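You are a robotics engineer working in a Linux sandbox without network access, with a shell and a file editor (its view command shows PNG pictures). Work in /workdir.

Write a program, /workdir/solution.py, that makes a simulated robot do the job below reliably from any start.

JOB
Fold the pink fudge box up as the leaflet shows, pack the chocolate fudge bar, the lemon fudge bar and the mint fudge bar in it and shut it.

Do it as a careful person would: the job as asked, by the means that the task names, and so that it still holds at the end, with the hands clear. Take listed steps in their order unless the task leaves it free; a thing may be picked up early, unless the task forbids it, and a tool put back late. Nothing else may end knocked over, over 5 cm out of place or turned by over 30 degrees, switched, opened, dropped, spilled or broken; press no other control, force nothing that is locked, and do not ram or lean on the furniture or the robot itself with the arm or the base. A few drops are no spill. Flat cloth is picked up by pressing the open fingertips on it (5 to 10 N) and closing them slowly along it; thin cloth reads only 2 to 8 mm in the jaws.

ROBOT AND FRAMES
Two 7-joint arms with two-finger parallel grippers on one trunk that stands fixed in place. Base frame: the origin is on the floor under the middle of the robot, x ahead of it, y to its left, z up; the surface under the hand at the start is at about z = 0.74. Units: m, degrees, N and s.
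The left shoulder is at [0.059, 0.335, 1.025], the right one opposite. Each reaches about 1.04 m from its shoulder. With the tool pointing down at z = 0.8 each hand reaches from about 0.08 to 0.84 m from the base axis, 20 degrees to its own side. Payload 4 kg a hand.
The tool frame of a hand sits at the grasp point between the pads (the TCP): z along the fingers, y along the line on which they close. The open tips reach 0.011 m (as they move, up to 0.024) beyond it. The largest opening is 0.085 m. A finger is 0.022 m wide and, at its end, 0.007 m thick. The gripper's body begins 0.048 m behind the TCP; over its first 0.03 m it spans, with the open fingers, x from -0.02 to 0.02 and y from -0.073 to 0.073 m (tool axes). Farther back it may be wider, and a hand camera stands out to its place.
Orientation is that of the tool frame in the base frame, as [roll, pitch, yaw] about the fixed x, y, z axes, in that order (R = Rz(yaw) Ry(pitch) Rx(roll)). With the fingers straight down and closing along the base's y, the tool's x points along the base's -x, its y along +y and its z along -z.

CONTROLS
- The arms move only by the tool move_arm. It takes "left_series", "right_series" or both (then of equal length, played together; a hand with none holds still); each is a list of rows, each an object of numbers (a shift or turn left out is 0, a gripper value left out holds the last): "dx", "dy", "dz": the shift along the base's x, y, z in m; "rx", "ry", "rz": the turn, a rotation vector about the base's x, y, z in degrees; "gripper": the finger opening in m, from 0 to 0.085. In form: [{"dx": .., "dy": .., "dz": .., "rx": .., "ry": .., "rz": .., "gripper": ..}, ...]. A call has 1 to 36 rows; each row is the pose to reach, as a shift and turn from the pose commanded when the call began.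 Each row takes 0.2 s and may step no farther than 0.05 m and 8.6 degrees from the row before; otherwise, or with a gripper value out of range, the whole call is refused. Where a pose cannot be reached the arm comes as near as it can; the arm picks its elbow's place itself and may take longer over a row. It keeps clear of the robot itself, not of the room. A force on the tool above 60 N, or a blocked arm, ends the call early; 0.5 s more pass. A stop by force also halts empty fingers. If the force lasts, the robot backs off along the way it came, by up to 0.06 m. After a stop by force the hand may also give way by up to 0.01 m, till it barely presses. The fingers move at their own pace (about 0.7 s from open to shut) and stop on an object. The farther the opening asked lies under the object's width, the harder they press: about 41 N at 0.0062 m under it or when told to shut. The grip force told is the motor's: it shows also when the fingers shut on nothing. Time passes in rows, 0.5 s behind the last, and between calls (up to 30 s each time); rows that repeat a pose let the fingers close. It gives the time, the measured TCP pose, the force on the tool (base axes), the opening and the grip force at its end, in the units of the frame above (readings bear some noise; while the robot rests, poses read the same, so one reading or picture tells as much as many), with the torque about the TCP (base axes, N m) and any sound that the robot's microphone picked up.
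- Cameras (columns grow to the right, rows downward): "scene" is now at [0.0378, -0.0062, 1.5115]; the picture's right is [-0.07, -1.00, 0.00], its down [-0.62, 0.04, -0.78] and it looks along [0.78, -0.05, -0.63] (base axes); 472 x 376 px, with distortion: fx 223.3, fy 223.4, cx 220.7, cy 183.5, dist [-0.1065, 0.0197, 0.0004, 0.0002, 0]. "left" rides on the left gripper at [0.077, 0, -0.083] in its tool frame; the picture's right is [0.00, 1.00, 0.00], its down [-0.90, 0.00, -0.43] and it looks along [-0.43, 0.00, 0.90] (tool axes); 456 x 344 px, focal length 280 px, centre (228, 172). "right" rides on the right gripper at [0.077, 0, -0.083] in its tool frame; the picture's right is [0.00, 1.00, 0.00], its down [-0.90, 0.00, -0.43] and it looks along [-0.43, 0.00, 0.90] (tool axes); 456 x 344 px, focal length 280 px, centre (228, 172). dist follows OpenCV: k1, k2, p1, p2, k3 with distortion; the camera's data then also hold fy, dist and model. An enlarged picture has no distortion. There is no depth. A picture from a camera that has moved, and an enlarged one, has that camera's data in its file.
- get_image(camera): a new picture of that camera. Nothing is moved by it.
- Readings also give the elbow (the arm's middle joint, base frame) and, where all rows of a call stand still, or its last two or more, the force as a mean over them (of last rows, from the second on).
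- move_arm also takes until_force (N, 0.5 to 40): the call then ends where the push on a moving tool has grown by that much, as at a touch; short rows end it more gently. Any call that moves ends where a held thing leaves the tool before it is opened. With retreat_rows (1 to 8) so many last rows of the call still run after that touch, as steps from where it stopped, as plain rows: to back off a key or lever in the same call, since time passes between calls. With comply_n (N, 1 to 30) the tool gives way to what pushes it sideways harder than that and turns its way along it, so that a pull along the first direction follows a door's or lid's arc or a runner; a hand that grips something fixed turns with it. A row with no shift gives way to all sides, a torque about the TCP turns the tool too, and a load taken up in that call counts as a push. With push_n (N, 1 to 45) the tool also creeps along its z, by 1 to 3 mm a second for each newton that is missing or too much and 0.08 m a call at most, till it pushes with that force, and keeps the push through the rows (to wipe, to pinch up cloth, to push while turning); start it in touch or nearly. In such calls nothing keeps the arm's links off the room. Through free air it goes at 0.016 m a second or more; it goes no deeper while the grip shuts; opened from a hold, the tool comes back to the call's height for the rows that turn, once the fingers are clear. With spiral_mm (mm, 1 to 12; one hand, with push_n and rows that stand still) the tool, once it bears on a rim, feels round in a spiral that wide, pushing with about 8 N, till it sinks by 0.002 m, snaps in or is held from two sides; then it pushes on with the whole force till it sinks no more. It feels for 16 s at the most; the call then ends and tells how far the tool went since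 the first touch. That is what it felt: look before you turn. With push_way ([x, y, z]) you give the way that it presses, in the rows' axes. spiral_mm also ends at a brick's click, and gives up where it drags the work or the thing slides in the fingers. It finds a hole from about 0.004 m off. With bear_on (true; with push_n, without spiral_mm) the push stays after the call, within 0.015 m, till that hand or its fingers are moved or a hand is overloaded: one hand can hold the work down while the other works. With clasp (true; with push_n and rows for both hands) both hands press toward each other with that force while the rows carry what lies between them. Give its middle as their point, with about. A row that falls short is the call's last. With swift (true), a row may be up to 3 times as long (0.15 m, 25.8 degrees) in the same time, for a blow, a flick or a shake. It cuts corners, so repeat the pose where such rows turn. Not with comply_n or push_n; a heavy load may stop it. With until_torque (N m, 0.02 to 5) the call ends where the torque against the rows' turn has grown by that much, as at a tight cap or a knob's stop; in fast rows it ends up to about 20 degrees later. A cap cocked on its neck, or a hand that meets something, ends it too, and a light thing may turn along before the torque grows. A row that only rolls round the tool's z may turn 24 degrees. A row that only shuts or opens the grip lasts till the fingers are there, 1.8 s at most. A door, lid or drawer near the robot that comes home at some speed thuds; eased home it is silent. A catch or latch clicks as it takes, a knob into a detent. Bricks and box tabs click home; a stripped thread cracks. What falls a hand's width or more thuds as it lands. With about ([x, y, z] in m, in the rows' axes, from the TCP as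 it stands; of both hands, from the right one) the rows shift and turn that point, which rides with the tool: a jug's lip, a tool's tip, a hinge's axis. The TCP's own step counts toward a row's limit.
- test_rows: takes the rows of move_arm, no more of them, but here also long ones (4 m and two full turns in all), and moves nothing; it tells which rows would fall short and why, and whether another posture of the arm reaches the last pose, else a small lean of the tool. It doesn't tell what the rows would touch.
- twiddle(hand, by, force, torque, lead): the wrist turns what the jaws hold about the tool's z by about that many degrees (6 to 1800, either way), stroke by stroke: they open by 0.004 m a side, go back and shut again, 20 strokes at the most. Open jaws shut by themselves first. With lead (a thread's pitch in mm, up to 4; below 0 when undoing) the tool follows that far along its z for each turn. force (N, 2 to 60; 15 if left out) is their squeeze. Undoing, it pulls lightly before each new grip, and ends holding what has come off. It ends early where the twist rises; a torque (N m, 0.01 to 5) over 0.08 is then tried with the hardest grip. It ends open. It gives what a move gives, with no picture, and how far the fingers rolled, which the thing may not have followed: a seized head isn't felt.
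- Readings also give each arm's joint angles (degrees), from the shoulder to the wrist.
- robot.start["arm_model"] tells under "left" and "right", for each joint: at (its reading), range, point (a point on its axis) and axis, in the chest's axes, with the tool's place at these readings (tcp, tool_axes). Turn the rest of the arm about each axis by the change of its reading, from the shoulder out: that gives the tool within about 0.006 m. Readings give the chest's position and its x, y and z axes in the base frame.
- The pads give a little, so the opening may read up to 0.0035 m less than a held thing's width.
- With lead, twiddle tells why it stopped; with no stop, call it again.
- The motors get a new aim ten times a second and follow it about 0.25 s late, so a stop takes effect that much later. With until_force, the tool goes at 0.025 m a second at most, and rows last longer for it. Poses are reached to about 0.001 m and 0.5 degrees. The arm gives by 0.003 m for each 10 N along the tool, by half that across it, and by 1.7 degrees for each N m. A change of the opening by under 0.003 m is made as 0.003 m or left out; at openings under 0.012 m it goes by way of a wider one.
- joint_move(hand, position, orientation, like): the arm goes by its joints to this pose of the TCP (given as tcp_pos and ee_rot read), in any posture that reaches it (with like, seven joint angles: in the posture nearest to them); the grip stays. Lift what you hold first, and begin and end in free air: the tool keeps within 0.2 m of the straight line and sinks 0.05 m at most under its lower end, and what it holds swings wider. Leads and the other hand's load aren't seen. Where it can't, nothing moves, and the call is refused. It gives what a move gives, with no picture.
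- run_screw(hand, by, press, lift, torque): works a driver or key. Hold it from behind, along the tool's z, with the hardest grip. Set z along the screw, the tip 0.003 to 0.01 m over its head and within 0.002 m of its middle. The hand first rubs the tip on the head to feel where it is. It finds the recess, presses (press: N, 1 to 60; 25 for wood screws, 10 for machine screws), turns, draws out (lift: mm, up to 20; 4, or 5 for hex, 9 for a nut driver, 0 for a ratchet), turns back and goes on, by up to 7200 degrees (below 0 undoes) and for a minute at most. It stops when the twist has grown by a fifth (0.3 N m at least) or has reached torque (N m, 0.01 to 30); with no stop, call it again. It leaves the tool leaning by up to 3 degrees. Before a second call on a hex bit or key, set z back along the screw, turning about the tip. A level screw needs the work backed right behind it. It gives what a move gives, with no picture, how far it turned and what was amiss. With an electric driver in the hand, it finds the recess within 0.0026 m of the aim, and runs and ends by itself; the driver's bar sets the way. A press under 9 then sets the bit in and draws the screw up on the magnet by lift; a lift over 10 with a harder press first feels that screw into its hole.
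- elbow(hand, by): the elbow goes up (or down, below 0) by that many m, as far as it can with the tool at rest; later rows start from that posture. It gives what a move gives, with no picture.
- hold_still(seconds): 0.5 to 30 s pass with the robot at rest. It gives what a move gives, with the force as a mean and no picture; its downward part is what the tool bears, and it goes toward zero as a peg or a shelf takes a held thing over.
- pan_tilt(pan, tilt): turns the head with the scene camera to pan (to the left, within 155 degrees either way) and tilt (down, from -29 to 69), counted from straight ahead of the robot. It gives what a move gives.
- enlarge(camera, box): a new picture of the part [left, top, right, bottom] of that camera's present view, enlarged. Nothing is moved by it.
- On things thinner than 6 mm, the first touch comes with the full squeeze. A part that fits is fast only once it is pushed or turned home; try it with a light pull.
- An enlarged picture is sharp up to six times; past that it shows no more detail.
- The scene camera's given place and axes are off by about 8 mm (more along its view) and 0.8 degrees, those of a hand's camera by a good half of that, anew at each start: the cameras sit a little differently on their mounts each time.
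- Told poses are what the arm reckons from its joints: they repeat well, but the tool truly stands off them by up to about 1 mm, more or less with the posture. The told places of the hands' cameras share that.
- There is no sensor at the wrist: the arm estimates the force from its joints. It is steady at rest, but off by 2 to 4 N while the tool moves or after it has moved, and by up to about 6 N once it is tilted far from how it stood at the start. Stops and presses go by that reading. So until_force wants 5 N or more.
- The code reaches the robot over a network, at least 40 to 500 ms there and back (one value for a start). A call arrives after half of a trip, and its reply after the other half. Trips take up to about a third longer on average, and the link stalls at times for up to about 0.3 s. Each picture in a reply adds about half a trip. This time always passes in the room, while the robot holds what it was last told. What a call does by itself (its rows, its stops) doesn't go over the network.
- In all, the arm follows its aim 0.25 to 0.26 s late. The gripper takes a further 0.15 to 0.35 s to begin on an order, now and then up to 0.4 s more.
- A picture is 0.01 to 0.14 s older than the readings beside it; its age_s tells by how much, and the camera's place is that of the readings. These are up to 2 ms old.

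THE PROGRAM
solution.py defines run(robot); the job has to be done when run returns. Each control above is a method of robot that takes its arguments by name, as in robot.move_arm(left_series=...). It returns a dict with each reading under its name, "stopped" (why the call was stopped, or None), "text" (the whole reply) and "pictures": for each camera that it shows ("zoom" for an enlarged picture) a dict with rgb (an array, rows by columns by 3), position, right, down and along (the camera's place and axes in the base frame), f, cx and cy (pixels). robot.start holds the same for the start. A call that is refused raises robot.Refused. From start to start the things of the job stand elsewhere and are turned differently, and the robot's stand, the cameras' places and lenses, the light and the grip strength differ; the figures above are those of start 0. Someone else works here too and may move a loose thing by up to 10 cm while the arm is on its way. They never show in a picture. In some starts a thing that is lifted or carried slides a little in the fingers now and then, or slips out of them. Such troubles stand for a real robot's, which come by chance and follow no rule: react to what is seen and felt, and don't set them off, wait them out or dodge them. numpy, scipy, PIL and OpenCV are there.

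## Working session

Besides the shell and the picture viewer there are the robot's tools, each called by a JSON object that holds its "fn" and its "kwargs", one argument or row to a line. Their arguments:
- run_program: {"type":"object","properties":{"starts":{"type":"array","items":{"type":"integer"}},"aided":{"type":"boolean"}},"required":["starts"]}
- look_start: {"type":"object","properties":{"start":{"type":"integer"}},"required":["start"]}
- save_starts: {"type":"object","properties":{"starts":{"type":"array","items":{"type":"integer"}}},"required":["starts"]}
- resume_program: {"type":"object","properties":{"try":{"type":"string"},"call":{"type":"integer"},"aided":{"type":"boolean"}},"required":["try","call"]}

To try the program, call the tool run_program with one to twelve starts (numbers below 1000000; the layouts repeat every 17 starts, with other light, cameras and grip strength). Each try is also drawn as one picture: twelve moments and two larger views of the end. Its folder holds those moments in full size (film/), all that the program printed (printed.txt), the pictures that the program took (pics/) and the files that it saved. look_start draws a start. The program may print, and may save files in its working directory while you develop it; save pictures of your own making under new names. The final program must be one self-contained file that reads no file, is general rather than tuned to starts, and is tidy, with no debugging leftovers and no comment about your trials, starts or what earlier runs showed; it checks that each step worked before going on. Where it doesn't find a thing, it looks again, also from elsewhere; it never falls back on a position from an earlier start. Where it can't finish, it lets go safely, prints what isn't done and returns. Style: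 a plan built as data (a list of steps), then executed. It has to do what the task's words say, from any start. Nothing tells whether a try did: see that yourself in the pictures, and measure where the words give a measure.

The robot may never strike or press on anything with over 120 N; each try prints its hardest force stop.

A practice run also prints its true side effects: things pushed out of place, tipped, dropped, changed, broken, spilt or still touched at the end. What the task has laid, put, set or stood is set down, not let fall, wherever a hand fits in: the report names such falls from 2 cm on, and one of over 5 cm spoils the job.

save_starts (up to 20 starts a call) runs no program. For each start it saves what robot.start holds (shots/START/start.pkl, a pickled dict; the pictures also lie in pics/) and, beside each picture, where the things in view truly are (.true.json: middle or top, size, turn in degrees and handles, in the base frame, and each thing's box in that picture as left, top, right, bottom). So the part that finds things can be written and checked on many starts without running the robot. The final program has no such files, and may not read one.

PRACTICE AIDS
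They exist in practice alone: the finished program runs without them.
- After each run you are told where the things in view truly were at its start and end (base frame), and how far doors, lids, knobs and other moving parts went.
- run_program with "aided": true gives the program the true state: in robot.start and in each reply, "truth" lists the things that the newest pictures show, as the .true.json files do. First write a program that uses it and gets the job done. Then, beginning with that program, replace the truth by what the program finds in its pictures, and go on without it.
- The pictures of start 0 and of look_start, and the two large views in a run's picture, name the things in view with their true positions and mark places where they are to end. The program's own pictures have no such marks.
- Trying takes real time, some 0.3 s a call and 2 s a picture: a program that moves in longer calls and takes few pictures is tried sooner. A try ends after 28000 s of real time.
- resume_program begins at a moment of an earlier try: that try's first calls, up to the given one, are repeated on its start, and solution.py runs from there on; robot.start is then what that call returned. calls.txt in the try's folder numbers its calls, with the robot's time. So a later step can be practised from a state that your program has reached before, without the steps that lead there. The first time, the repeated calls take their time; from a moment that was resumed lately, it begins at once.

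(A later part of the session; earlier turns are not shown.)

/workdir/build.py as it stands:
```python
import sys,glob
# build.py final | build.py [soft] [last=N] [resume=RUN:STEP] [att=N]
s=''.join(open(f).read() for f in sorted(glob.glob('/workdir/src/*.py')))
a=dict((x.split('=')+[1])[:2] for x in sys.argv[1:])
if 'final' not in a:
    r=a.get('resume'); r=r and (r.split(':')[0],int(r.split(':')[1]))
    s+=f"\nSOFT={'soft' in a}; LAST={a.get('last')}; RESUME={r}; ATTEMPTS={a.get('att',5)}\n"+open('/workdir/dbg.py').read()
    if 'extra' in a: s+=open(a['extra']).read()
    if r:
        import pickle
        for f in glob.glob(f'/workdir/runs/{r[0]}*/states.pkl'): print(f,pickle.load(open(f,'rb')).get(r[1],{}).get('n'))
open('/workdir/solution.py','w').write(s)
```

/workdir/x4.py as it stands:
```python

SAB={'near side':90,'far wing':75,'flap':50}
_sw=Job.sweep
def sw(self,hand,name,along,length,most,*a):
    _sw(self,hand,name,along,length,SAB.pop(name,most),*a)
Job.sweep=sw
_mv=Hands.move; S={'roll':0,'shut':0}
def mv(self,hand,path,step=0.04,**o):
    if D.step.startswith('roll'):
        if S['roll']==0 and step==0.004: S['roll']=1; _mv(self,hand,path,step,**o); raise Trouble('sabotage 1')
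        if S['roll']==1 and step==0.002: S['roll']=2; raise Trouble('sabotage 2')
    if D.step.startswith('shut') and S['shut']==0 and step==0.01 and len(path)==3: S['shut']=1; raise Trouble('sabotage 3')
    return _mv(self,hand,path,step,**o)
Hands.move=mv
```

```bash
cd /workdir && sed -n 341,670p src/f_job.py
```

```text
            return gripping(self.pose(tip, lowered + top - 90), grip)

        self.hands.come_down_to(hand, pose(0, 0.03, 0.075))
        self.hands.move(hand, [pose(0, 0.03)] * 2, step=0.02)
        self.pinch(hand, pose(0, 0.03))
        self.hands.move(hand, [pose(top, 0) for top in span(0, 90, 5)])
        self.hands.wait(4)
        self.hands.move(hand, [pose(top, 0) for top in span(90, 50, 5)] + [pose(50, 0.03)] * 2 + [pose(50, 0.03, 0.075)])
        self.box = self.box.but(BENT)

    def jaws(self, height, inner, shift=(0, 0, 0)):
        """The outer fingertip on the upright front wall at this height, the inner one at this place from its crease."""
        outer = vec(0, -CARD / 2, height)
        slope = np.degrees(np.arctan2(*(inner - outer)[:0:-1]))
        return self.pose(vec(0, FRONT_Y, CARD / 2) + (outer + inner) / 2 + shift, -slope, -X, np.linalg.norm(inner - outer))

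    def roll_over(self, hand):
        """With one finger outside the front wall, roll the inner wall down with the other; then close the fingers
        while they rise, so that the tabs ride over the floor."""
        def rolling(angle, shift=(0, 0, 0)):
            along = np.interp(angle, (70, 135, 145, 155), (0.031, 0.037, 0.041, 0.044))
            inner = 0.0511 * Z + 0.0067 * ray(90 - min(angle, 90)) + along * ray(90 - angle) + CARD / 2 * ray(180 - angle)
            return self.jaws(min(inner[2], 0.034), inner, shift)

        self.hands.come_down_to(hand, rolling(65, (0, -0.105, 0.005)))
        self.hands.move(hand, [rolling(65, (0, -0.045, 0.005))], step=0.008)
        self.hands.move(hand, [rolling(65, (0, -0.02, 0.005))] + [rolling(angle) for angle in span(65, 155, 2.5)], step=0.004)
        for height, grip in zip(span(0.015, 0.03, 0.00301), (0.024, 0.02, 0.016, 0.012, 0.008, 0)):
            pose = self.jaws(height, vec(0, max(grip, 0.0095) - CARD / 2, height))
            self.hands.move(hand, [gripping(pose, self.hands.aim[hand].grip)] + [gripping(pose, grip)] * 2)

    def roll_inner_wall(self):
        """Roll the inner wall over the ears, draw its tabs into their slots with a light pinch, and press its top level."""
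        if self.box["wall top"]:
            self.look(states=(BENT, SPRUNG, ROLLED))
        self.hold(BACK, 0.02, 35)
        hand, hands = self.hand(FRONT), self.hands

        def astride(height, grip):
            return gripping(self.jaws(height, vec(0, 0.0095 - CARD / 2, height)), grip)

        if not self.box["wall top"]:
            self.bend_wall_top(hand)
        hands.heard = ""
        if self.box["front wall"] < 80:
            self.roll_over(hand)
        else:
            hands.come_down_to(hand, astride(HOVER, 0.04))
            hands.move(hand, [astride(0.03, 0.04)] * 2 + [astride(0.03, 0)] * 2, step=0.02)
        self.box = self.box.but(ROLLED)
        if not 0.007 < hands.pose(hand).grip < 0.013:
            raise Trouble("the fingers did not get the doubled wall")
        hands.move(hand, [astride(0.03, 0.006)] * 2)
        for height in (0.012, 0.006, 0, -0.006):
            hands.move(hand, [astride(height, 0.006)], step=0.002)
            if "click" in hands.heard or hands.tip(hand)[2] < TABLE + 0.014:
                break
        hands.move(hand, [astride(0.016, 0.006)] + [astride(0.016, 0.04)] * 2 + [astride(0.1, 0.04)])
        top = [self.pose((0, -0.083, height), 0) for height in (0.1, 0.06, 0.038)]
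        hands.move(hand, [top[0], top[0], top[1]])
        hands.move(hand, [top[2]], step=0.002)
        hands.wait(4)
        hands.move(hand, [top[1], top[0]], step=0.012)
        hands.park(hand)
        if "click" not in hands.heard:
            raise Trouble("the tabs did not click into their slots")
        self.box = self.box.but({"near side": 90, "far side": 90})
        self.look(states=(ROLLED, BENT, SPRUNG))
        if self.box["front wall"] < 80:
            raise Trouble("the front wall did not stay up")

    def fold_wing(self, name):
        self.hold(FRONT, 0.21, 35)
        self.sweep(self.hand(BACK), name, 0.25, FLAP, 157, 5)
        self.expect(name, 93, 82)

    def fold_flap(self):
        """Fold the flap only part of the way, so that it will press against the front wall and keep the lid shut."""
        self.hold(FRONT, 0.21, 35)
        self.sweep(self.hand(BACK), "flap", 0, FLAP, 105, 1, Y)
        self.expect("flap", 56, 40)

    def look_closely(self, flavour, bar):
        """The bar as a close-up of the place where it lay shows it, or None."""
        return Overhead(self.close_up(bar.at + block(-0.09, 0.09, 0.18)), 0.002).find_bar(flavour, self.edge)

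    def view_from_above(self, hand):
        self.hands.travel(hand, Pose(vec(self.edge + 0.18, 0.2 * SIDE[hand], 1.0), turn(Y, -30) @ DOWN, 0))
        view = self.view(hand)
        self.hands.park(hand)
        return view

    def find_bar(self, flavour):
        """Look for a bar with the scene camera and, if it is not seen from there, from each hand."""
        views = [self.table_view, lambda: self.view("scene")] + [partial(self.view_from_above, hand) for hand in SIDE]
        for view in views:
            bar = Overhead(view(), 0.0025).find_bar(flavour, self.edge)
            if bar:
                seen = self.look_closely(flavour, bar)
                return seen if lie_alike(seen, bar, 0.02) else bar
        raise Trouble(f"the {flavour} fudge bar is not seen")

    def resting_place(self, bar):
        """Where a bar lies: on the table or, if it would cut through the card there, higher up on the line of sight."""
        card = self.box.edges()
        for height in (0, 0.01, 0.02, 0.03):
            at = bar.at + (bar.eye - bar.at) * height / (bar.eye[2] - TABLE)
            offsets = np.abs((card[card[:, 2] > TABLE + 0.02] - at) @ turn(Z, bar.yaw))
            if not (offsets[:, :2] < BAR[:2] / 2 - 0.006).all(1).any():
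                break
        return at - min(height, 0.009) * Z

    def on_bar(self, at, grasp, grip, back=0.0):
        """The pose that holds a bar lying at this place, or one that far back along the fingers."""
        axes = turn(Z, grasp.yaw) @ turn(X, grasp.across) @ turn(Y, -grasp.along) @ DOWN
        return Pose(at + BAR[2] / 2 * Z + axes[:, 2] * (0.003 - back - fingertips(BAR[1])), axes, grip)

    def in_box(self, grasp, y, across=0):
        """The pose that holds a bar lying across the box's floor."""
        yaw = np.degrees(np.arctan2(-self.box.axes[1, 0], -self.box.axes[0, 0]))
        grasp = grasp._replace(yaw=yaw, across=across * self.box.mirror)
        return self.on_bar(self.box.world((0, y, CARD)), grasp, self.hands.aim[grasp.hand].grip)

    def choose_grasp(self, at, yaw, opening, y):
        """The most upright grasp, clear of the card, that reaches the bar and its place."""
        def reaches(grasp):
            poses = shifted(self.on_bar(at, grasp, 0), 0.035 * Z), shifted(self.in_box(grasp, y), 0.07 * Z)
            return abs(grasp.yaw) < 125 and all(self.hands.stretch(grasp.hand, pose) < REACH for pose in poses)

        def cost(grasp):
            poses = [self.on_bar(at, grasp, opening, back) for back in (0, 0.045, 0.09)]
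            gap = min(np.linalg.norm(card - centre, axis=1).min() - radius
                      for pose in poses for centre, radius in finger_spheres(pose) + body_spheres(pose))
            return 3 * abs(grasp.across) + grasp.along + 5000 * max(0.008 - gap, 0)

        card = self.box.edges()
        grasps = [Grasp(hand, wrap(yaw + way), across, along) for hand in SIDE for way in (0, 180)
                  for across in range(-30, 31, 3) for along in range(0, 41, 5)]
        grasps = list(filter(reaches, grasps))
        if not grasps:
            raise Trouble("the bar is out of reach")
        return min(grasps, key=cost)

    def come_over_bar(self, bar, y):
        """Bring the open fingers just over a bar; gives the grasp and the pose in which they will close."""
        at, opening = self.resting_place(bar), 0.058
        if np.abs(self.box.local(at)[:2]).max() < SIDE_X and at[2] < TABLE + 0.005:     # in the box, where room is scarce
            lengthwise = turn(Z, bar.yaw) @ X
            at, opening = at + lengthwise * np.clip((self.box.origin - at) @ lengthwise, -0.012, 0.012), 0.046
        grasp = self.choose_grasp(at, bar.yaw, opening, y)
        self.hands.park("left" if grasp.hand == "right" else "right")
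        self.hands.come_down_to(grasp.hand, self.on_bar(at, grasp, opening, 0.09))
        self.hands.move(grasp.hand, [self.on_bar(at, grasp, opening, 0.045)] * 2)
        return grasp, self.on_bar(at, grasp, opening)

    def take_bar(self, flavour, y):
        """Bring a hand over the bar, follow it if it is moved meanwhile, and close the fingers on it."""
        bar = self.find_bar(flavour)
        grasp, pose = self.come_over_bar(bar, y)
        for _ in range(3):
            if lie_alike(self.look_closely(flavour, bar), bar, 0.007):
                break
            self.withdraw(grasp.hand, 0.045)
            before, bar = bar, self.find_bar(flavour)
            grasp, pose = self.come_over_bar(bar, y)
            if lie_alike(bar, before, 0.007):
                break
        if self.hands.move(grasp.hand, [pose], until_force=7):
            pose = shifted(self.hands.aim[grasp.hand], 0.002 * Z)
        for grip in (0.029, 0.021):
            self.hands.move(grasp.hand, [gripping(pose, grip)] * 3)
            if self.hands.holds(grasp.hand):
                return grasp
        self.withdraw(grasp.hand, 0.045)
        raise Trouble("the fingers did not get the bar")

    def withdraw(self, hand, by):
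        """Draw the fingers out along themselves, and take the hand away."""
        pose = self.hands.aim[hand]
        self.hands.move(hand, [shifted(pose, -by * pose.axes[:, 2])], step=0.01)
        self.hands.park(hand)

    def bring_over(self, hand, goal):
        """Carry the held bar to above the goal, high enough to clear the card on the way."""
        start, card = self.hands.aim[hand], self.box.edges()
        passed = np.linalg.norm((card[:, None] - np.linspace(start.at, goal.at, 20))[..., :2], axis=-1).min(1) < 0.095
        height = max(card[passed, 2].max(initial=TABLE) + 0.042, start.at[2])
        over_start, over_goal = (self.hands.in_reach(hand, shifted(p, (height - p.at[2]) * Z)) for p in (start, goal))
        self.hands.move(hand, [shifted(start, min(height - start.at[2], 0.035) * Z), over_start], step=0.02)
        self.hands.travel(hand, over_goal)

    def put_down(self, hand, pose):
        """Lower the hand to the pose, or till its load touches; tells how far above the pose that was."""
        if self.hands.aim[hand].at[2] > pose.at[2] + 0.07:
            self.hands.move(hand, [self.hands.in_reach(hand, shifted(pose, 0.07 * Z))] * 2)
        self.hands.move(hand, [shifted(pose, -0.002 * Z)], until_force=7)
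        if not self.hands.holds(hand):
            raise Trouble("the bar slipped out of the fingers")
        return self.hands.pose(hand).at[2] - pose.at[2]

    def release(self, hand, by):
        self.hands.move(hand, [gripping(self.hands.aim[hand], self.hands.pose(hand).grip + by)] * 3)
        self.withdraw(hand, 0.03)

    def lay_aside(self, grasp):
        goal = shifted(self.in_box(grasp, ASIDE), -CARD * Z)
        self.bring_over(grasp.hand, goal)
        self.put_down(grasp.hand, self.hands.in_reach(grasp.hand, goal))
        self.release(grasp.hand, 0.02)

    def take_bar_well(self, flavour, y):
        """Take a bar; if it lay raised, or so far off that the hand has to lean, set it down and take it anew."""
        grasp = self.take_bar(flavour, y)
        held = self.hands.aim[grasp.hand]
        nearer = min(self.hands.tip(grasp.hand)[0] - self.box["x"] - 0.19, 0.09)
        if self.hands.tip(grasp.hand)[2] > TABLE + 0.019:
            self.lay_aside(grasp)
        elif abs(grasp.across) > 8 and nearer > 0.02:
            self.hands.move(grasp.hand, [shifted(held, 0.01 * Z), shifted(held, 0.01 * Z - nearer * X)], step=0.02)
            self.put_down(grasp.hand, shifted(held, -nearer * X))
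            self.release(grasp.hand, 0.02)
        else:
            return grasp
        return self.take_bar(flavour, y)

    def pack(self, flavour, lowered, y, across):
        """Lower a bar into the box where there is room for the fingers, and slide it up to its place."""
        self.clear_away()
        self.look()
        try:
            grasp = self.take_bar_well(flavour, lowered)
        except Trouble:
            self.let_go()
            if self.is_packed(flavour, y):
                return
            raise
        hand = grasp.hand
        try:
            self.bring_over(hand, self.in_box(grasp, lowered, across))
            self.look()
            early = self.put_down(hand, self.in_box(grasp, lowered, across))
            if early > 0.019:
                raise Trouble("the bar met something on its way into the box")
        except Trouble:
            if self.hands.holds(hand):
                self.lay_aside(grasp)
            raise
        self.hands.move(hand, [shifted(self.in_box(grasp, place, across), (early + gap) * Z)
                               for place, gap in ((lowered, 0.002), (y, 0.002), (y, 0.001))], step=0.005)
        self.release(hand, 0.006)
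        if not self.is_packed(flavour, y):
            raise Trouble("the bar does not lie well in the box")

    def is_packed(self, flavour, y):
        """Whether the bar is seen lying across the box, no farther back than its place allows."""
        self.look()
        bar = self.find_bar(flavour)
        at = self.box.local(bar.at)
        return abs(at[0]) < 0.032 and -0.07 < at[1] < y + 0.02 and abs(wrap(bar.yaw - self.box["yaw"], 180)) < 20

    def raise_lid(self):
        """If the lid lies too flat for a finger to fit under it, lift it by a wing."""
        self.look("back wall")
        if self.box["back wall"] < 11:
            self.swing(BACK, vec(WING_X + 0.002, 0.235, 0.02), 35, BACK_Y, [(angle,) for angle in span(0, 65, 5)], 25, 6)
            self.expect("back wall", 14, 8)

    def on_lid(self, wall, lid, along, off=0.0):
        """The closed fingers on the lid's outside, this far from its crease."""
        slant = wall + lid
        place = vec(0, BACK_Y, CARD / 2) + 0.051 * ray(wall) + along * ray(slant) + (CARD / 2 + off) * ray(slant - 90)
        inward = ray(145)
        return self.pose(place - HALF_FINGER * np.clip(inward @ ray(slant + 90) / 0.15, -1, 1) * inward, 35, inward)

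    def on_flap(self, lid, flap, lean, off=0.0, push=0.0):
        """The fingers on the flap's outside, while the back wall stands upright."""
        slant = 90 + lid + flap
        place = vec(0, BACK_Y + push, 0.0525) + 0.163 * ray(90 + lid) + 0.022 * ray(slant) + (CARD / 2 + off) * ray(slant - 90)
        return self.pose(place - HALF_FINGER * ray(-lean), lean, -ray(-lean), 0.02)

    def behind(self, end, off, height):
        """Open fingers against the outside of the wall at this end."""
        return self.pose((0, end * (0.0883 + HALF_FINGER * cos(25) + off), height), 25 * end, end * Y, 0.07)

    def shut(self):
        """Bring the lid over, tuck its flap behind the front wall and press it down."""
        self.clear_away()
        self.look(states=[{}] + AJAR)
        hands, front, back = self.hands, self.hand(FRONT), self.hand(BACK)
        wall, lid, flap = (self.box[name] for name in ("back wall", "lid", "flap"))

        def under(out, up):
            return shifted(self.on_lid(wall, lid, 0.145), self.box.axes @ vec(0, out, up - 0.015))

        self.hover(lambda: {front: self.behind(FRONT, 0.02, HOVER), back: under(0.05, HOVER)})
        hands.move(front, [self.behind(FRONT, 0.02, 0.018), self.behind(FRONT, 0, 0.018)])
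        hands.move(back, [under(0.05, 0)])
        hands.move(back, [under(0, 0)], step=0.01)
        hands.move(back, [self.on_lid(angle, lid, np.interp(angle, (wall, 90), (0.145, 0.125))) for angle in span(wall, 90, 4.5)] +
                   [self.on_lid(90, angle, 0.125) for angle in span(lid, 60, 3.5)])

        hands.move(front, [self.behind(FRONT, 0.04, 0.028), self.on_flap(59, flap, -25, 0.04)])
        hands.move(front, [self.on_flap(59, flap, -25, 0.005)] + [self.on_flap(61, flap + 5, -25)] * 2, step=0.01)
        hands.move(back, [self.on_lid(90, 60, 0.125, 0.03)])
        hands.travel(back, self.behind(BACK, 0.04, 0.12))
        hands.move(back, [self.behind(BACK, 0.03, 0.025)] + [self.behind(BACK, 0, 0.025)] * 2, step=0.02)
        hands.move(front, [self.on_flap(62, angle, np.interp(angle, (60, 110), (-25, -12)), push=np.interp(angle, (60, 110), (0, 0.006)))
                           for angle in span(flap + 5, 108, 5)] +
                   [self.on_flap(angle, 108, -12, push=0.006) for angle in span(62, 79, 2.5)])
        hands.move(front, [self.on_flap(79, 108, -12, 0.012)], step=0.005)

        top = [self.pose((0, -0.055, height), -12, -Y, 0.02) for height in (0.095, 0.054)]
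        hands.move(front, [shifted(hands.aim[front], 0.04 * Z), top[0]])
        hands.move(front, [top[1]] * 2, step=0.006)
        hands.wait(10)
        hands.move(front, [top[0]], step=0.015)
        hands.move(back, [self.behind(BACK, 0.03, 0.03)])
        self.clear_away()
        hands.wait(5)
        self.box = self.box.but(SHUT)
        self.look("lid", states=[{}] + AJAR)
        if self.box["lid"] < 86:
            raise Trouble("the lid did not stay down")
```

```bash
cd /workdir && python3 build.py extra=x4.py && python3 -c "import ast;ast.parse(open('solution.py').read())"
```

```text
(no output)
```

{"fn": "run_program", "kwargs": {
  "starts": [41],
  "aided": true
}}

```text
start 41: the program ran to its end; ended at 1131 s after 488 calls; force stops 0; side effects: none; picture: runs/067_start41/film.png
truly, at the start (base frame, m): pink fudge box middle [0.537, 0.165, 0.741], turned 21.0 degrees; chocolate fudge bar middle [0.73, 0.133, 0.753], turned 130.0 degrees; pink fudge box inside top [0.536, 0.167, 0.743], turned 21.0 degrees; lemon fudge bar middle [0.725, -0.094, 0.753], turned 83.0 degrees; mint fudge bar middle [0.598, -0.132, 0.753], turned 103.0 degrees; cake pillar middle [0.48, -0.345, 0.767], turned -90.0 degrees; cake pillar middle [0.548, -0.345, 0.767], turned -90.0 degrees; pink fudge box back wall middle [0.497, 0.27, 0.741], turned to 0.0 degrees (shut 90.0, open 0.0); pink fudge box lid middle [0.46, 0.37, 0.741], turned to 0.0 degrees (shut 90.0, open 0.0); pink fudge box left back ear middle [0.397, 0.232, 0.741], turned to 0.0 degrees (shut 90.0, open 0.0); pink fudge box left lid wing middle [0.368, 0.339, 0.741], turned to 0.0 degrees (shut 90.0, open 0.0); cake pillar middle [0.48, -0.407, 0.767], turned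 -90.0 degrees; cake pillar middle [0.548, -0.407, 0.767], turned -90.0 degrees; pink fudge box right lid wing middle [0.549, 0.407, 0.741], turned to 0.0 degrees (shut 90.0, open 0.0); pink fudge box right back ear middle [0.598, 0.307, 0.741], turned to 0.0 degrees (shut 90.0, open 0.0); pink fudge box lid flap middle [0.424, 0.466, 0.741], turned to -0.0 degrees (shut 90.0, open 0.0)
truly, at the end (base frame, m): pink fudge box middle [0.502, 0.179, 0.741], turned 0.0 degrees; chocolate fudge bar middle [0.505, 0.126, 0.756], turned -179.0 degrees; pink fudge box inside top [0.502, 0.18, 0.743], turned 0.0 degrees; lemon fudge bar middle [0.502, 0.171, 0.756], turned 1.0 degrees; small cake tier middle [0.49, -0.485, 0.764], turned -90.0 degrees; cake pillar middle [0.48, -0.407, 0.767], turned -90.0 degrees; letter r tile middle [0.628, 0.6, 0.753], turned -86.0 degrees; letter o tile middle [0.628, 0.543, 0.753], turned -81.0 degrees; cake pillar middle [0.548, -0.407, 0.767], turned -90.0 degrees; cake pillar middle [0.48, -0.345, 0.767], turned -90.0 degrees; letter p tile middle [0.693, 0.6, 0.753], turned -97.0 degrees; letter t tile middle [0.693, 0.543, 0.753], turned -81.0 degrees; cake pillar middle [0.548, -0.345, 0.767], turned -90.0 degrees; medium cake tier middle [0.68, -0.42, 0.782], turned -70.0 degrees; embosser rail middle [0.648, 0.805, 0.761], turned -90.0 degrees; brass thumb nut middle [0.758, 0.59, 0.749], turned 90.0 degrees
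truly, parts that move: pink fudge box back wall turns from 90 (shut) to 0 (open) degrees: 0 at the start, -2.1 to 90.4 on the way, 87.6 at the end; pink fudge box lid turns from 90 (shut) to 0 (open) degrees: 0 at the start, -1.2 to 93.1 on the way, 93.1 at the end; pink fudge box left back ear turns from 90 (shut) to 0 (open) degrees: 0 at the start, -38 to 150.2 on the way, 89.4 at the end; pink fudge box left lid wing turns from 90 (shut) to 0 (open) degrees: 0 at the start, 0 to 160.1 on the way, 93.5 at the end; pink fudge box right lid wing turns from 90 (shut) to 0 (open) degrees: 0 at the start, 0 to 160.4 on the way, 93.6 at the end; pink fudge box right back ear turns from 90 (shut) to 0 (open) degrees: 0 at the start, -20.1 to 148.8 on the way, 89.5 at the end; pink fudge box lid flap turns from 90 (shut) to 0 (open) degrees: -0 at the start, -0 to 107.7 on the way, 86.6 at the end; pink fudge box left side turns from 90 (shut) to 0 (open) degrees: -0 at the start, -0 to 149.1 on the way, 89.4 at the end
[75] Could not fold the near side up: the near side stands at 51 degrees only.
[183] Could not roll the inner wall over and lock it: sabotage 1.
[209] Could not roll the inner wall over and lock it: the fingers did not get the doubled wall.
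[236] Could not roll the inner wall over and lock it: sabotage 2.
[312] Could not fold the far wing in: the far wing stands at 37 degrees only.
[357] Could not fold the flap in: the flap stands at 18 degrees only.
[457] Could not shut the lid: sabotage 3.
[488] finished
[488] t=1131 err [ 1.5 -0.3] -0.7 flap=87 fwg=94 lid=93 ns=89 bw=88 fw=89 fs=89 nbe=89 wt=87 nfe=90 fbe=90 ffe=90 nw=94 iw=92 ch[ -3. -53.  16.]/1/0 le[ 0. -8. 16.]/1/0 mi[-3. 45. 16.]/0/0
```

```bash
cd /workdir && cat show.sh; grep -n -E '^(S|  L|!!)' runs/067_start41/dbg.txt | sed -E 's/ (nbe|fbe|nfe|ffe|ns|fs)=(8[4-9]|9[0-4])\b//g' | cut -c1-170
```

```text
#!/bin/bash
# show.sh RUNPREFIX [fromstep] [tostep]
d=$(ls -d /workdir/runs/$1* | tail -1)
awk -v a=${2:-0} -v b=${3:-99} '/^S[0-9]+ /{k=substr($1,2)+0} k>=a&&k<=b' $d/dbg.txt | grep -vE "^   \[[0-9]+\] . \[ *-?[0-9]+\. +-?[0-9]+\. +(14[0-9]|15[0-9]|2[0-9][0-9])\.\] g[0-9/]+ F[^!]*[0-9=] *$" | sed -E 's/ (nbe|fbe|nfe|ffe|ns|fs)=(8[4-9]|9[0-2])\b//g; s/\. +/ /g; s/\[ +/[/g; s/\.\]/]/g; s/ +/ /g; s/; the commanded pose.*//' | cut -c1-${W:-170}
1:S0 [0] t=0 find the blank
2:  L[5] sup 281 1.00  err [  3.6 -11.2] 0.5 
7:  L[13] sup 281 1.00  err [  3.5 -11.2] 0.5 
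8:S1 [13] t=28 make room for folding the tray
9:  L[14] sup 281 1.00  err [0.  1.1] 0.1 
15:  L[20] sup 248 1.00  err [0.  1.1] 0.1 
19:  L[24] sup 244 1.00  err [0.7 0.9] -0.1 
24:  L[29] sup 247 1.00  err [0.7 0.8] -0.1 
28:  L[33] sup 247 1.00  err [-0.   0.8] 0.2 
31:  L[36] sup 246 1.00  err [0.1 0.7] 0.2 
35:  L[40] sup 246 1.00  err [0.5 1.5] -0.4 
36:S2 [40] t=68 fold the far side up
43:  L[47] sup 241 1.00  err [0.5 1.5] -0.4 
46:  L[50] sup 232 1.00  err [0.1 1.5] -0.4 
58:  L[62] sup 237 1.00 far side 85/85 err [0.2 1.4] 0.1 fbe=-7 ffe=-7
59:S3 [62] t=124 fold the near side up
72:  L[75] sup 252 0.86 near side 51/49 err [0.2 0.9] -0.8 ns=49 fbe=-7 ffe=-7
73:!! Could not fold the near side up: the near side stands at 51 degrees only.
80:  L[82] sup 264 0.87  err [0.1 0.7] -0.2 ns=49 fbe=-7 ffe=-7
83:  L[85] sup 258 0.86  err [0.7 0.7] -0.3 ns=49 fbe=-7 ffe=-7
94:  L[96] sup 318 0.91 near side 89/88 err [0.2 1. ] 0.1 nbe=-18 nfe=-18 fbe=-7 ffe=-7
95:S4 [96] t=209 turn the near front ear in
102:  L[103] sup 317 0.92  err [0.8 1.2] -0.8 nbe=-18 nfe=-18 fbe=-7 ffe=-7
105:  L[106] sup 314 0.92  err [0.7 1. ] -0.7 nbe=-18 nfe=-18 fbe=-7 ffe=-7
113:  L[114] sup 310 0.87 near front ear 89/87 err [0.2 1.4] -0.7 nbe=-18 fbe=-7 ffe=-7
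114:S5 [114] t=256 turn the far front ear in
122:  L[122] sup 302 0.86 far front ear 89/87 err [-0.1  0.6] -0.6 fs=81 nbe=-18 fbe=-7
123:S6 [122] t=283 turn the near back ear in
130:  L[129] sup 325 0.87  err [0.7 1.6] -0.5 fs=81 nbe=-18 fbe=-7
133:  L[132] sup 319 0.86  err [0.1 1.1] -0.6 fs=81 nbe=-18 fbe=-7
141:  L[140] sup 324 0.91 near back ear 88/88 err [0.3 1.1] -0.5 fs=81 fbe=-7
142:S7 [140] t=326 turn the far back ear in
150:  L[148] sup 333 0.89 far back ear 88/88 err [-0.   1.3] -0.5 fs=81
151:S8 [148] t=350 fold the front wall up
158:  L[155] sup 266 0.91  err [0.9 0.7] -0.4 fs=81
166:  L[163] sup 371 0.94 front wall 39/37 err [1.3 1.6] 0.1 fw=37 fs=81
167:S9 [163] t=394 roll the inner wall over and lock it
170:  L[166] sup 313 0.96  err [1.3 1.6] 0.1 fw=37 fs=81
173:  L[169] sup 300 0.96  err [1.4 0.7] 0.1 fw=37 fs=81
188:!! Could not roll the inner wall over and lock it: sabotage 1.
195:  L[190] sup 406 0.92 front wall 52/52 back wall 0/0 lid 0/-0 err [1.3 1.3] -0.9 fw=52 wt=56 iw=26
198:  L[193] sup 349 0.93  err [1.4 1.3] -0.9 fw=52 wt=56 iw=26
201:  L[196] sup 335 0.92  err [1.3 1.4] -0.9 fw=52 wt=56 iw=26
215:!! Could not roll the inner wall over and lock it: the fingers did not get the doubled wall.
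223:  L[217] sup 357 0.93 front wall 52/52 back wall 0/0 lid 0/-0 err [0.7 1.3] -0.6 fw=52 wt=55 iw=58
226:  L[220] sup 350 0.96  err [0.9 1.3] -0.6 fw=52 wt=55 iw=58
229:  L[223] sup 335 0.96  err [0.8 1.4] -0.6 fw=52 wt=55 iw=58
243:!! Could not roll the inner wall over and lock it: sabotage 2.
251:  L[245] sup 324 0.92 front wall 90/90 back wall 0/0 lid 0/-0 err [0.9 0.6] -0.4 fw=90 wt=77 iw=102
254:  L[248] sup 265 0.93  err [0.9 0.6] -0.4 fw=90 wt=77 iw=102
257:  L[251] sup 252 0.92  err [1.  0.7] -0.4 fw=90 wt=78 iw=101
270:  L[264] sup 248 0.94 front wall 90/89 back wall 0/0 lid 0/-0 err [0.9 0.8] -0.4 fw=89 wt=87 iw=92
271:S10 [264] t=632 make room for folding the lid
276:  L[269] sup 323 0.92  err [0.8 1. ] -0.4 fw=89 wt=87 iw=92
282:  L[275] sup 266 0.94  err [1. 1.] -0.4 fw=89 wt=87 iw=92
286:  L[279] sup 239 0.96  err [0.7 1. ] 0.0 fw=89 wt=87 iw=92
287:S11 [279] t=660 fold the back wall up
294:  L[286] sup 195 0.89  err [0.7 1.1] 0.1 fw=89 wt=87 iw=92
302:  L[294] sup 290 0.95 back wall 27/28 err [0.8 1.1] -0.2 bw=28 fw=89 wt=87 iw=92
303:S12 [294] t=701 fold the far wing in
306:  L[297] sup 239 0.95  err [0.9 0.9] -0.2 bw=28 fw=89 wt=87 iw=92
309:  L[300] sup 247 0.93 back wall 26/25 err [0.6 1.4] -0.2 bw=25 fw=89 wt=87 iw=92
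321:  L[312] sup 248 0.93 far wing 37/40 err [0.3 1.7] -0.1 fwg=40 bw=25 fw=89 wt=87 iw=92
322:!! Could not fold the far wing in: the far wing stands at 37 degrees only.
329:  L[319] sup 238 0.96  err [0.7 1.3] 0.0 fwg=40 bw=24 fw=89 wt=87 iw=92
332:  L[322] sup 249 0.93 back wall 24/24 err [0.3 0.8] -0.1 fwg=40 bw=24 fw=89 wt=87 iw=92
343:  L[333] sup 250 0.93 far wing 95/94 err [0.5 1.4] -0.1 fwg=94 bw=24 fw=89 wt=87 iw=92
344:S13 [333] t=793 fold the near wing in
356:  L[345] sup 299 0.93 near wing 95/94 err [0.4 1.7] -0.6 fwg=94 bw=24 fw=89 wt=87 nw=94 iw=92
357:S14 [345] t=821 fold the flap in
369:  L[357] sup 299 0.93 flap 18/17 err [0.4 1.6] -0.6 flap=17 fwg=94 bw=24 fw=89 wt=87 nw=94 iw=92
370:!! Could not fold the flap in: the flap stands at 18 degrees only.
377:  L[364] sup 289 0.96  err [0.8 1.2] -0.6 flap=17 fwg=94 bw=23 fw=89 wt=87 nw=94 iw=92
380:  L[367] sup 297 0.94 back wall 24/23 err [0.3 1.2] -0.5 flap=17 fwg=94 bw=23 fw=89 wt=87 nw=94 iw=92
391:  L[378] sup 296 0.92 flap 57/58 err [0.5 1.8] -0.5 flap=58 fwg=94 bw=23 fw=89 wt=87 nw=94 iw=92
392:S15 [378] t=892 pack the chocolate fudge bar
397:  L[383] sup 340 0.93  err [1.1 1.3] -0.5 flap=58 fwg=94 bw=24 fw=89 wt=87 nw=94 iw=92
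409:  L[394] sup 297 0.93  err [1.  1.5] -0.4 flap=58 fwg=94 bw=24 fw=89 wt=87 nw=94 iw=92 ch[ -3. -27.  75.]/0/5
416:  L[401] sup 340 0.94  err [1.  1.3] -0.5 flap=58 fwg=94 bw=24 fw=89 wt=87 nw=94 iw=92 ch[ -3. -34.  16.]/0/0
419:S16 [403] t=937 pack the lemon fudge bar
420:  L[404] sup 340 0.93  err [1.1 1.2] -0.4 flap=58 fwg=94 bw=24 fw=89 wt=87 nw=94 iw=92 ch[ -3. -34.  16.]/0/0
432:  L[415] sup 295 0.95  err [1.2 1.4] -0.3 flap=58 fwg=94 bw=24 fw=89 wt=87 nw=94 iw=92 ch[ -3. -34.  16.]/0/0 le[ 2. 21. 75.]/1/0
439:  L[422] sup 340 0.94  err [1.1 1.3] -0.4 flap=58 fwg=94 bw=24 fw=89 wt=87 nw=94 iw=92 ch[ -3. -53.  16.]/1/0 le[ 1. -3. 16.]/0/0
442:S17 [424] t=975 pack the mint fudge bar
443:  L[425] sup 340 0.94  err [1.1 1.3] -0.4 flap=58 fwg=94 bw=24 fw=89 wt=87 nw=94 iw=92 ch[ -3. -53.  16.]/1/0 le[ 1. -3. 16.]/0/0
455:  L[436] sup 293 0.93  err [1.1 1.6] -0.3 flap=58 fwg=94 bw=24 fw=89 wt=87 nw=94 iw=92 ch[ -3. -53.  16.]/1/0 le[ 1. -3. 16.]/0/0 mi[-4. 49. 74.]/0/5
462:  L[443] sup 340 0.93  err [1.1 1.4] -0.5 flap=58 fwg=94 bw=24 fw=89 wt=87 nw=94 iw=92 ch[ -3. -53.  16.]/1/0 le[ 0. -8. 16.]/1/0 mi[-3. 45. 16.]/1/0
465:S18 [445] t=1011 raise the lid
466:  L[446] sup 340 0.94 back wall 23/24 err [1.1 1.3] -0.4 flap=58 fwg=94 bw=24 fw=89 wt=87 nw=94 iw=92 ch[ -3. -53.  16.]/1/0 le[ 0. -8. 16.]/1/0 mi[-3. 45. 16.]/1/0
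467:S19 [446] t=1011 shut the lid
468:  L[447] sup 340 0.93 front wall 90/89 back wall 23/24 lid 0/-1 err [1.1 1.3] -0.4 flap=58 fwg=94 bw=24 fw=89 wt=87 nw=94 iw=92 ch[ -3. -53.  16.]/1/0 le[ 0. -8. 16.]
473:  L[452] sup 340 0.93  err [1.1 1.4] -0.5 flap=58 fwg=94 bw=24 fw=89 wt=87 nw=94 iw=92 ch[ -3. -53.  16.]/1/0 le[-0. -8. 16.]/1/0 mi[-3. 45. 16.]/1/0
479:!! Could not shut the lid: sabotage 3.
483:  L[461] sup 367 0.95 front wall 90/89 back wall 44/24 lid 30/29 err [1.2 1.4] -0.4 flap=58 fwg=94 lid=29 bw=24 fw=89 wt=87 nw=94 iw=92 ch[ -3. -52.  16.]/1/0 le[ 0. 
488:  L[466] sup 367 0.94  err [1.4 1.3] -0.5 flap=58 fwg=94 lid=29 bw=45 fw=89 wt=87 nw=94 iw=92 ch[ -3. -52.  16.]/1/0 le[ 0. -8. 16.]/1/0 mi[-3. 45. 16.]/1/0
510:  L[488] sup 276 0.82 lid 91/93 front wall 90/89 back wall 88/88 lid 91/93 err [ 1.5 -0.3] -0.7 flap=87 fwg=94 lid=93 bw=88 fw=89 wt=87 nw=94 iw=92 ch[ -3. -53.  16.]
511:!! finished
512:!! t=1131 err [ 1.5 -0.3] -0.7 flap=87 fwg=94 lid=93 bw=88 fw=89 wt=87 nw=94 iw=92 ch[ -3. -53.  16.]/1/0 le[ 0. -8. 16.]/1/0 mi[-3. 45. 16.]/0/0
```

View /workdir/runs/067_start41/film.png

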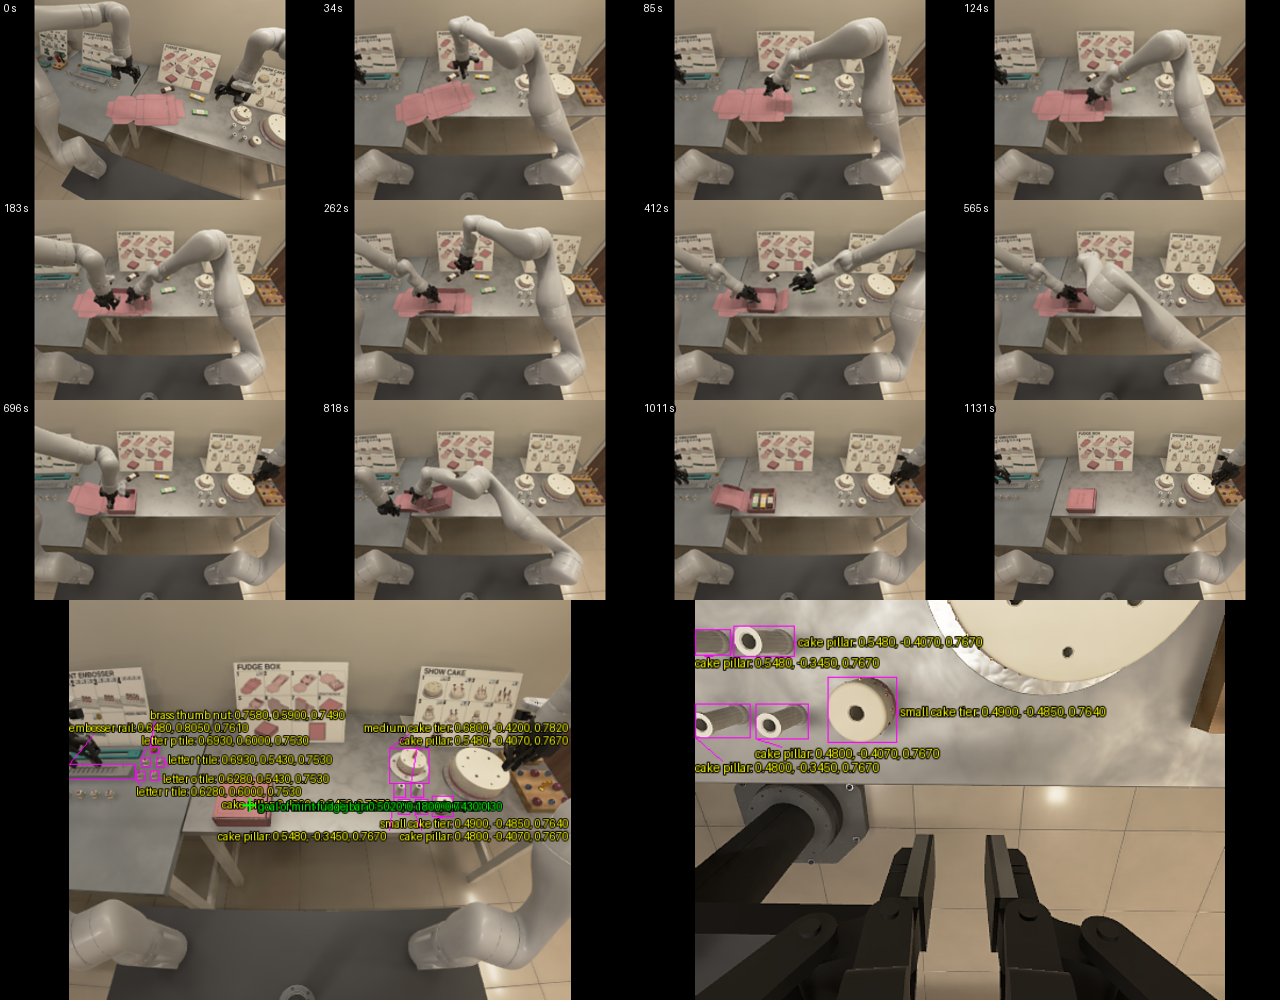

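```bash
cd /workdir && sed -n '174,270p' runs/067_start41/dbg.txt | sed -E 's/ (nbe|fbe|nfe|ffe|ns|fs)=(8[4-9]|9[0-4])\b//g; s/\. +/ /g; s/\[ +/[/g; s/ +/ /g' | grep -vE ' (14[0-9]|15[0-9]|2[0-9][0-9])\.\] g' | cut -c1-150
```

```text
 [171] r [0 -187 83.] g30/0 F[1 -0 1.] err [0.4 0.7] 0.1 fw=37 fs=81 
 [172] r [0 -129 35.] g30/0 F[1 1 -0.] err [0.4 0.7] 0.1 fw=37 fs=81 
 [173] r [0 -129 35.] g3/18 F[0 2 0.] err [0.4 0.7] 0.1 fw=38 fs=81 
 [174] r [-0 -133 25.] g3/18 F[0 -1 2.] err [0.4 0.7] -0.9 fw=23 fs=81 wt=73 iw=15 
 [175] r [-0 -133 25.] g3/18 F[0 -1 2.] err [0.4 0.7] -0.9 fw=23 fs=81 wt=74 iw=14 
 [176] r [0 -146 103.] g30/0 F[2 1 -1.] err [0.4 0.7] -0.9 fw=29 fs=81 wt=41 iw=4 
 [179] r [-0 -176 58.] g49/0 F[1 1 1.] err [0.4 0.7] -0.9 fw=29 fs=81 wt=41 iw=4 
 [180] r [-1 -116 58.] g49/0 F[1 -1 0.] err [0.4 0.7] -0.9 fw=58 fs=81 wt=57 iw=6 
 [181] r [-1 -68 39.] g41/0 F[3 -1 4.] err [0.4 0.7] -0.9 fw=90 wt=97 ffe=96 iw=16 
 [182] r [-2 -73 18.] g28/3 F[1 1 -1.] err [0.4 0.7] -0.9 fw=90 wt=98 iw=51 stopped in row 13 (right hand): the held thing left the tool; the commande
 [183] r [-1 -74 17.] g28/2 F[1 -1 4.] err [0.4 0.7] -0.9 fw=90 wt=98 iw=52 
!! Could not roll the inner wall over and lock it: sabotage 1.
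 [186] l [1 20 24.] g0/18 F[-2 1 -1.] err [0.4 0.7] -0.9 fw=52 wt=56 iw=26 
 [187] l [0 19 74.] g0/19 F[0 4 -2.] err [0.4 0.7] -0.9 fw=52 wt=56 iw=26 
 L[190] sup 406 0.92 front wall 52/52 back wall 0/0 lid 0/-0 err [1.3 1.3] -0.9 fw=52 wt=56 iw=26
 [192] l [-0 19 100.] g0/18 F[0 3 -2.] err [1.3 1.3] -0.9 fw=52 wt=56 iw=26 
 L[193] sup 349 0.93 err [1.4 1.3] -0.9 fw=52 wt=56 iw=26
 [194] l [-0 19 10.] g0/13 F[-1 5 2.] err [1.4 1.3] -0.9 fw=52 wt=56 iw=26 
 [195] l [-0 19 9.] g0/13 F[6 8 32.] err [1.4 1.3] -0.9 fw=52 wt=56 iw=26 
 L[196] sup 335 0.92 err [1.3 1.4] -0.9 fw=52 wt=56 iw=26
 [198] r [-0 -176 58.] g49/0 F[1 2 0.] err [0.3 1.4] -0.9 fw=52 wt=56 iw=26 
 [199] r [0 -116 58.] g49/0 F[1 0 0.] err [0.3 1.4] -0.9 fw=52 wt=56 iw=26 
 [200] r [-0 -69 36.] g40/1 F[1 -3 4.] err [0.3 1.4] -0.9 fw=88 wt=83 iw=39 
 [201] r [0 -73 15.] g29/1 F[-0 2 3.] err [0.3 1.4] -0.9 fw=89 wt=97 iw=55 
 [202] r [0 -76 16.] g25/2 F[1 3 0.] err [0.3 1.4] -0.9 fw=89 wt=97 iw=59 stopped in row 2 (right hand): the held thing left the tool; the commanded p
 [203] r [0 -76 16.] g25/3 F[-1 2 0.] err [0.3 1.4] -0.9 fw=89 wt=97 iw=59 
 [204] r [1 -77 20.] g22/3 F[2 3 1.] err [0.3 1.4] -0.9 fw=89 wt=97 iw=62 
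 [205] r [0 -78 22.] g20/10 F[-0 2 1.] err [0.3 1.4] -0.9 fw=89 wt=96 iw=63 stopped in row 2 (right hand): the held thing left the tool; the commanded
 [206] r [0 -78 22.] g20/10 F[-2 3 1.] err [0.3 1.4] -0.9 fw=89 wt=96 iw=63 
 [207] r [0 -79 23.] g19/14 F[-2 5 -3.] err [0.3 0.4] -0.9 fw=89 wt=94 iw=67 
 [208] r [1 -81 24.] g16/19 F[-3 5 -6.] err [0.3 -0.6] -0.9 fw=89 wt=82 iw=85 
 [209] r [1 -82 25.] g14/13 F[-3 4 -11.] err [0.3 -0.6] -0.9 fw=89 wt=74 iw=96 
!! Could not roll the inner wall over and lock it: the fingers did not get the doubled wall.
 [210] r [1 -83 26.] g26/0 F[1 -1 -1.] err [0.3 -0.6] -0.9 fw=89 wt=72 iw=102 
 [213] l [0 20 24.] g0/19 F[0 2 -2.] err [0.3 0.4] -0.9 fw=52 wt=55 iw=58 
 [214] l [-0 20 73.] g0/19 F[1 2 -2.] err [0.3 0.4] -0.9 fw=52 wt=55 iw=58 
 L[217] sup 357 0.93 front wall 52/52 back wall 0/0 lid 0/-0 err [0.7 1.3] -0.6 fw=52 wt=55 iw=58
 [219] l [-0 20 99.] g0/18 F[-2 3 -1.] err [0.7 1.3] -0.6 fw=52 wt=55 iw=58 
 L[220] sup 350 0.96 err [0.9 1.3] -0.6 fw=52 wt=55 iw=58
 [221] l [-1 20 9.] g0/13 F[2 2 1.] err [0.9 1.3] -0.6 fw=52 wt=55 iw=58 
 [222] l [-1 20 9.] g0/14 F[6 4 32.] err [0.9 1.3] -0.6 fw=52 wt=55 iw=58 
 L[223] sup 335 0.96 err [0.8 1.4] -0.6 fw=52 wt=55 iw=58
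 [225] r [-0 -177 58.] g50/0 F[1 2 1.] err [0.8 1.4] -0.6 fw=52 wt=55 iw=58 
 [226] r [-0 -116 58.] g50/0 F[0 2 1.] err [0.8 1.4] -0.6 fw=52 wt=55 iw=58 
 [227] r [-1 -69 35.] g39/0 F[2 -1 1.] err [0.8 1.4] -0.6 fw=88 wt=59 iw=67 
 [228] r [-1 -75 14.] g28/1 F[1 2 0.] err [0.8 1.4] -0.6 fw=88 wt=74 iw=81 
 [229] r [-1 -76 16.] g24/0 F[2 2 -0.] err [0.8 1.4] -0.6 fw=88 wt=74 iw=85 
 [230] r [-1 -79 20.] g20/1 F[2 2 -1.] err [0.8 1.4] -0.6 fw=88 wt=74 iw=89 
 [231] r [-0 -80 23.] g17/2 F[3 4 -0.] err [0.8 1.4] -0.6 fw=89 wt=74 iw=92 
 [232] r [-0 -81 25.] g14/3 F[2 5 -1.] err [0.8 1.4] -0.6 fw=89 wt=74 iw=97 
 [233] r [0 -81 27.] g13/12 F[1 1 -1.] err [0.8 1.4] -0.6 fw=89 wt=73 iw=99 stopped in row 2 (right hand): the held thing left the tool; the commanded
 [234] r [-0 -82 27.] g13/11 F[-1 3 -1.] err [0.8 1.4] -0.6 fw=89 wt=73 iw=99 
 [235] r [0 -83 28.] g10/23 F[0 2 -7.] err [-0.3 0.4] -0.6 fw=90 wt=73 iw=107 
 [236] r [0 -83 28.] g10/8 F[-1 2 -7.] err [-0.3 0.4] -0.6 fw=90 wt=73 iw=107 
!! Could not roll the inner wall over and lock it: sabotage 2.
 [237] r [0 -83 29.] g22/0 F[-0 0 -0.] err [-0.3 0.4] -0.6 fw=90 wt=76 iw=103 
 [241] l [-0 20 23.] g0/19 F[0 3 0.] err [0.7 0.4] -0.6 fw=90 wt=77 iw=102 
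 [242] l [0 20 72.] g0/19 F[-1 1 0.] err [0.7 0.4] -0.6 fw=90 wt=77 iw=102 
 L[245] sup 324 0.92 front wall 90/90 back wall 0/0 lid 0/-0 err [0.9 0.6] -0.4 fw=90 wt=77 iw=102
 [247] l [0 21 100.] g0/19 F[1 2 -0.] err [0.9 0.6] -0.4 fw=90 wt=77 iw=102 
 L[248] sup 265 0.93 err [0.9 0.6] -0.4 fw=90 wt=77 iw=102
 [249] l [-0 21 9.] g0/13 F[-1 4 3.] err [0.9 0.6] -0.4 fw=90 wt=77 iw=102 
 [250] l [-0 21 9.] g0/13 F[5 7 31.] err [0.9 0.6] -0.4 fw=90 wt=78 iw=102 
 L[251] sup 252 0.92 err [1 0.7] -0.4 fw=90 wt=78 iw=101
 [253] r [0 -83 84.] g40/0 F[2 2 0.] err [0 0.7] -0.4 fw=90 wt=78 iw=101 
 [254] r [-0 -83 32.] g10/23 F[-0 2 -0.] err [0 0.7] -0.4 fw=90 wt=78 iw=102 
 [255] r [-0 -83 32.] g10/8 F[-1 3 0.] err [0 0.7] -0.4 fw=90 wt=78 iw=102 
 [256] r [-2 -83 21.] g10/9 F[2 -1 9.] err [0 0.7] -0.4 fw=90 wt=80 iw=100 heard: click, click
 [257] r [0 -84 104.] g40/0 F[1 -0 -1.] err [0 0.7] -0.4 fw=90 wt=80 iw=99 
 [258] r [1 -83 60.] g0/18 F[1 -0 2.] err [0 0.7] -0.4 fw=90 wt=80 iw=99 
 [259] r [0 -82 53.] g0/13 F[8 -7 22.] err [0 0.7] -0.4 fw=91 wt=84 iw=95 
 [260] r [-0 -82 53.] g0/13 F[8 -7 22.] err [0 0.7] -0.4 fw=91 wt=87 iw=92 
 [261] r [-0 -83 101.] g0/18 F[1 1 -1.] err [0 0.7] -0.4 fw=89 wt=87 iw=92 
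 L[264] sup 248 0.94 front wall 90/89 back wall 0/0 lid 0/-0 err [0.9 0.8] -0.4 fw=89 wt=87 iw=92
```

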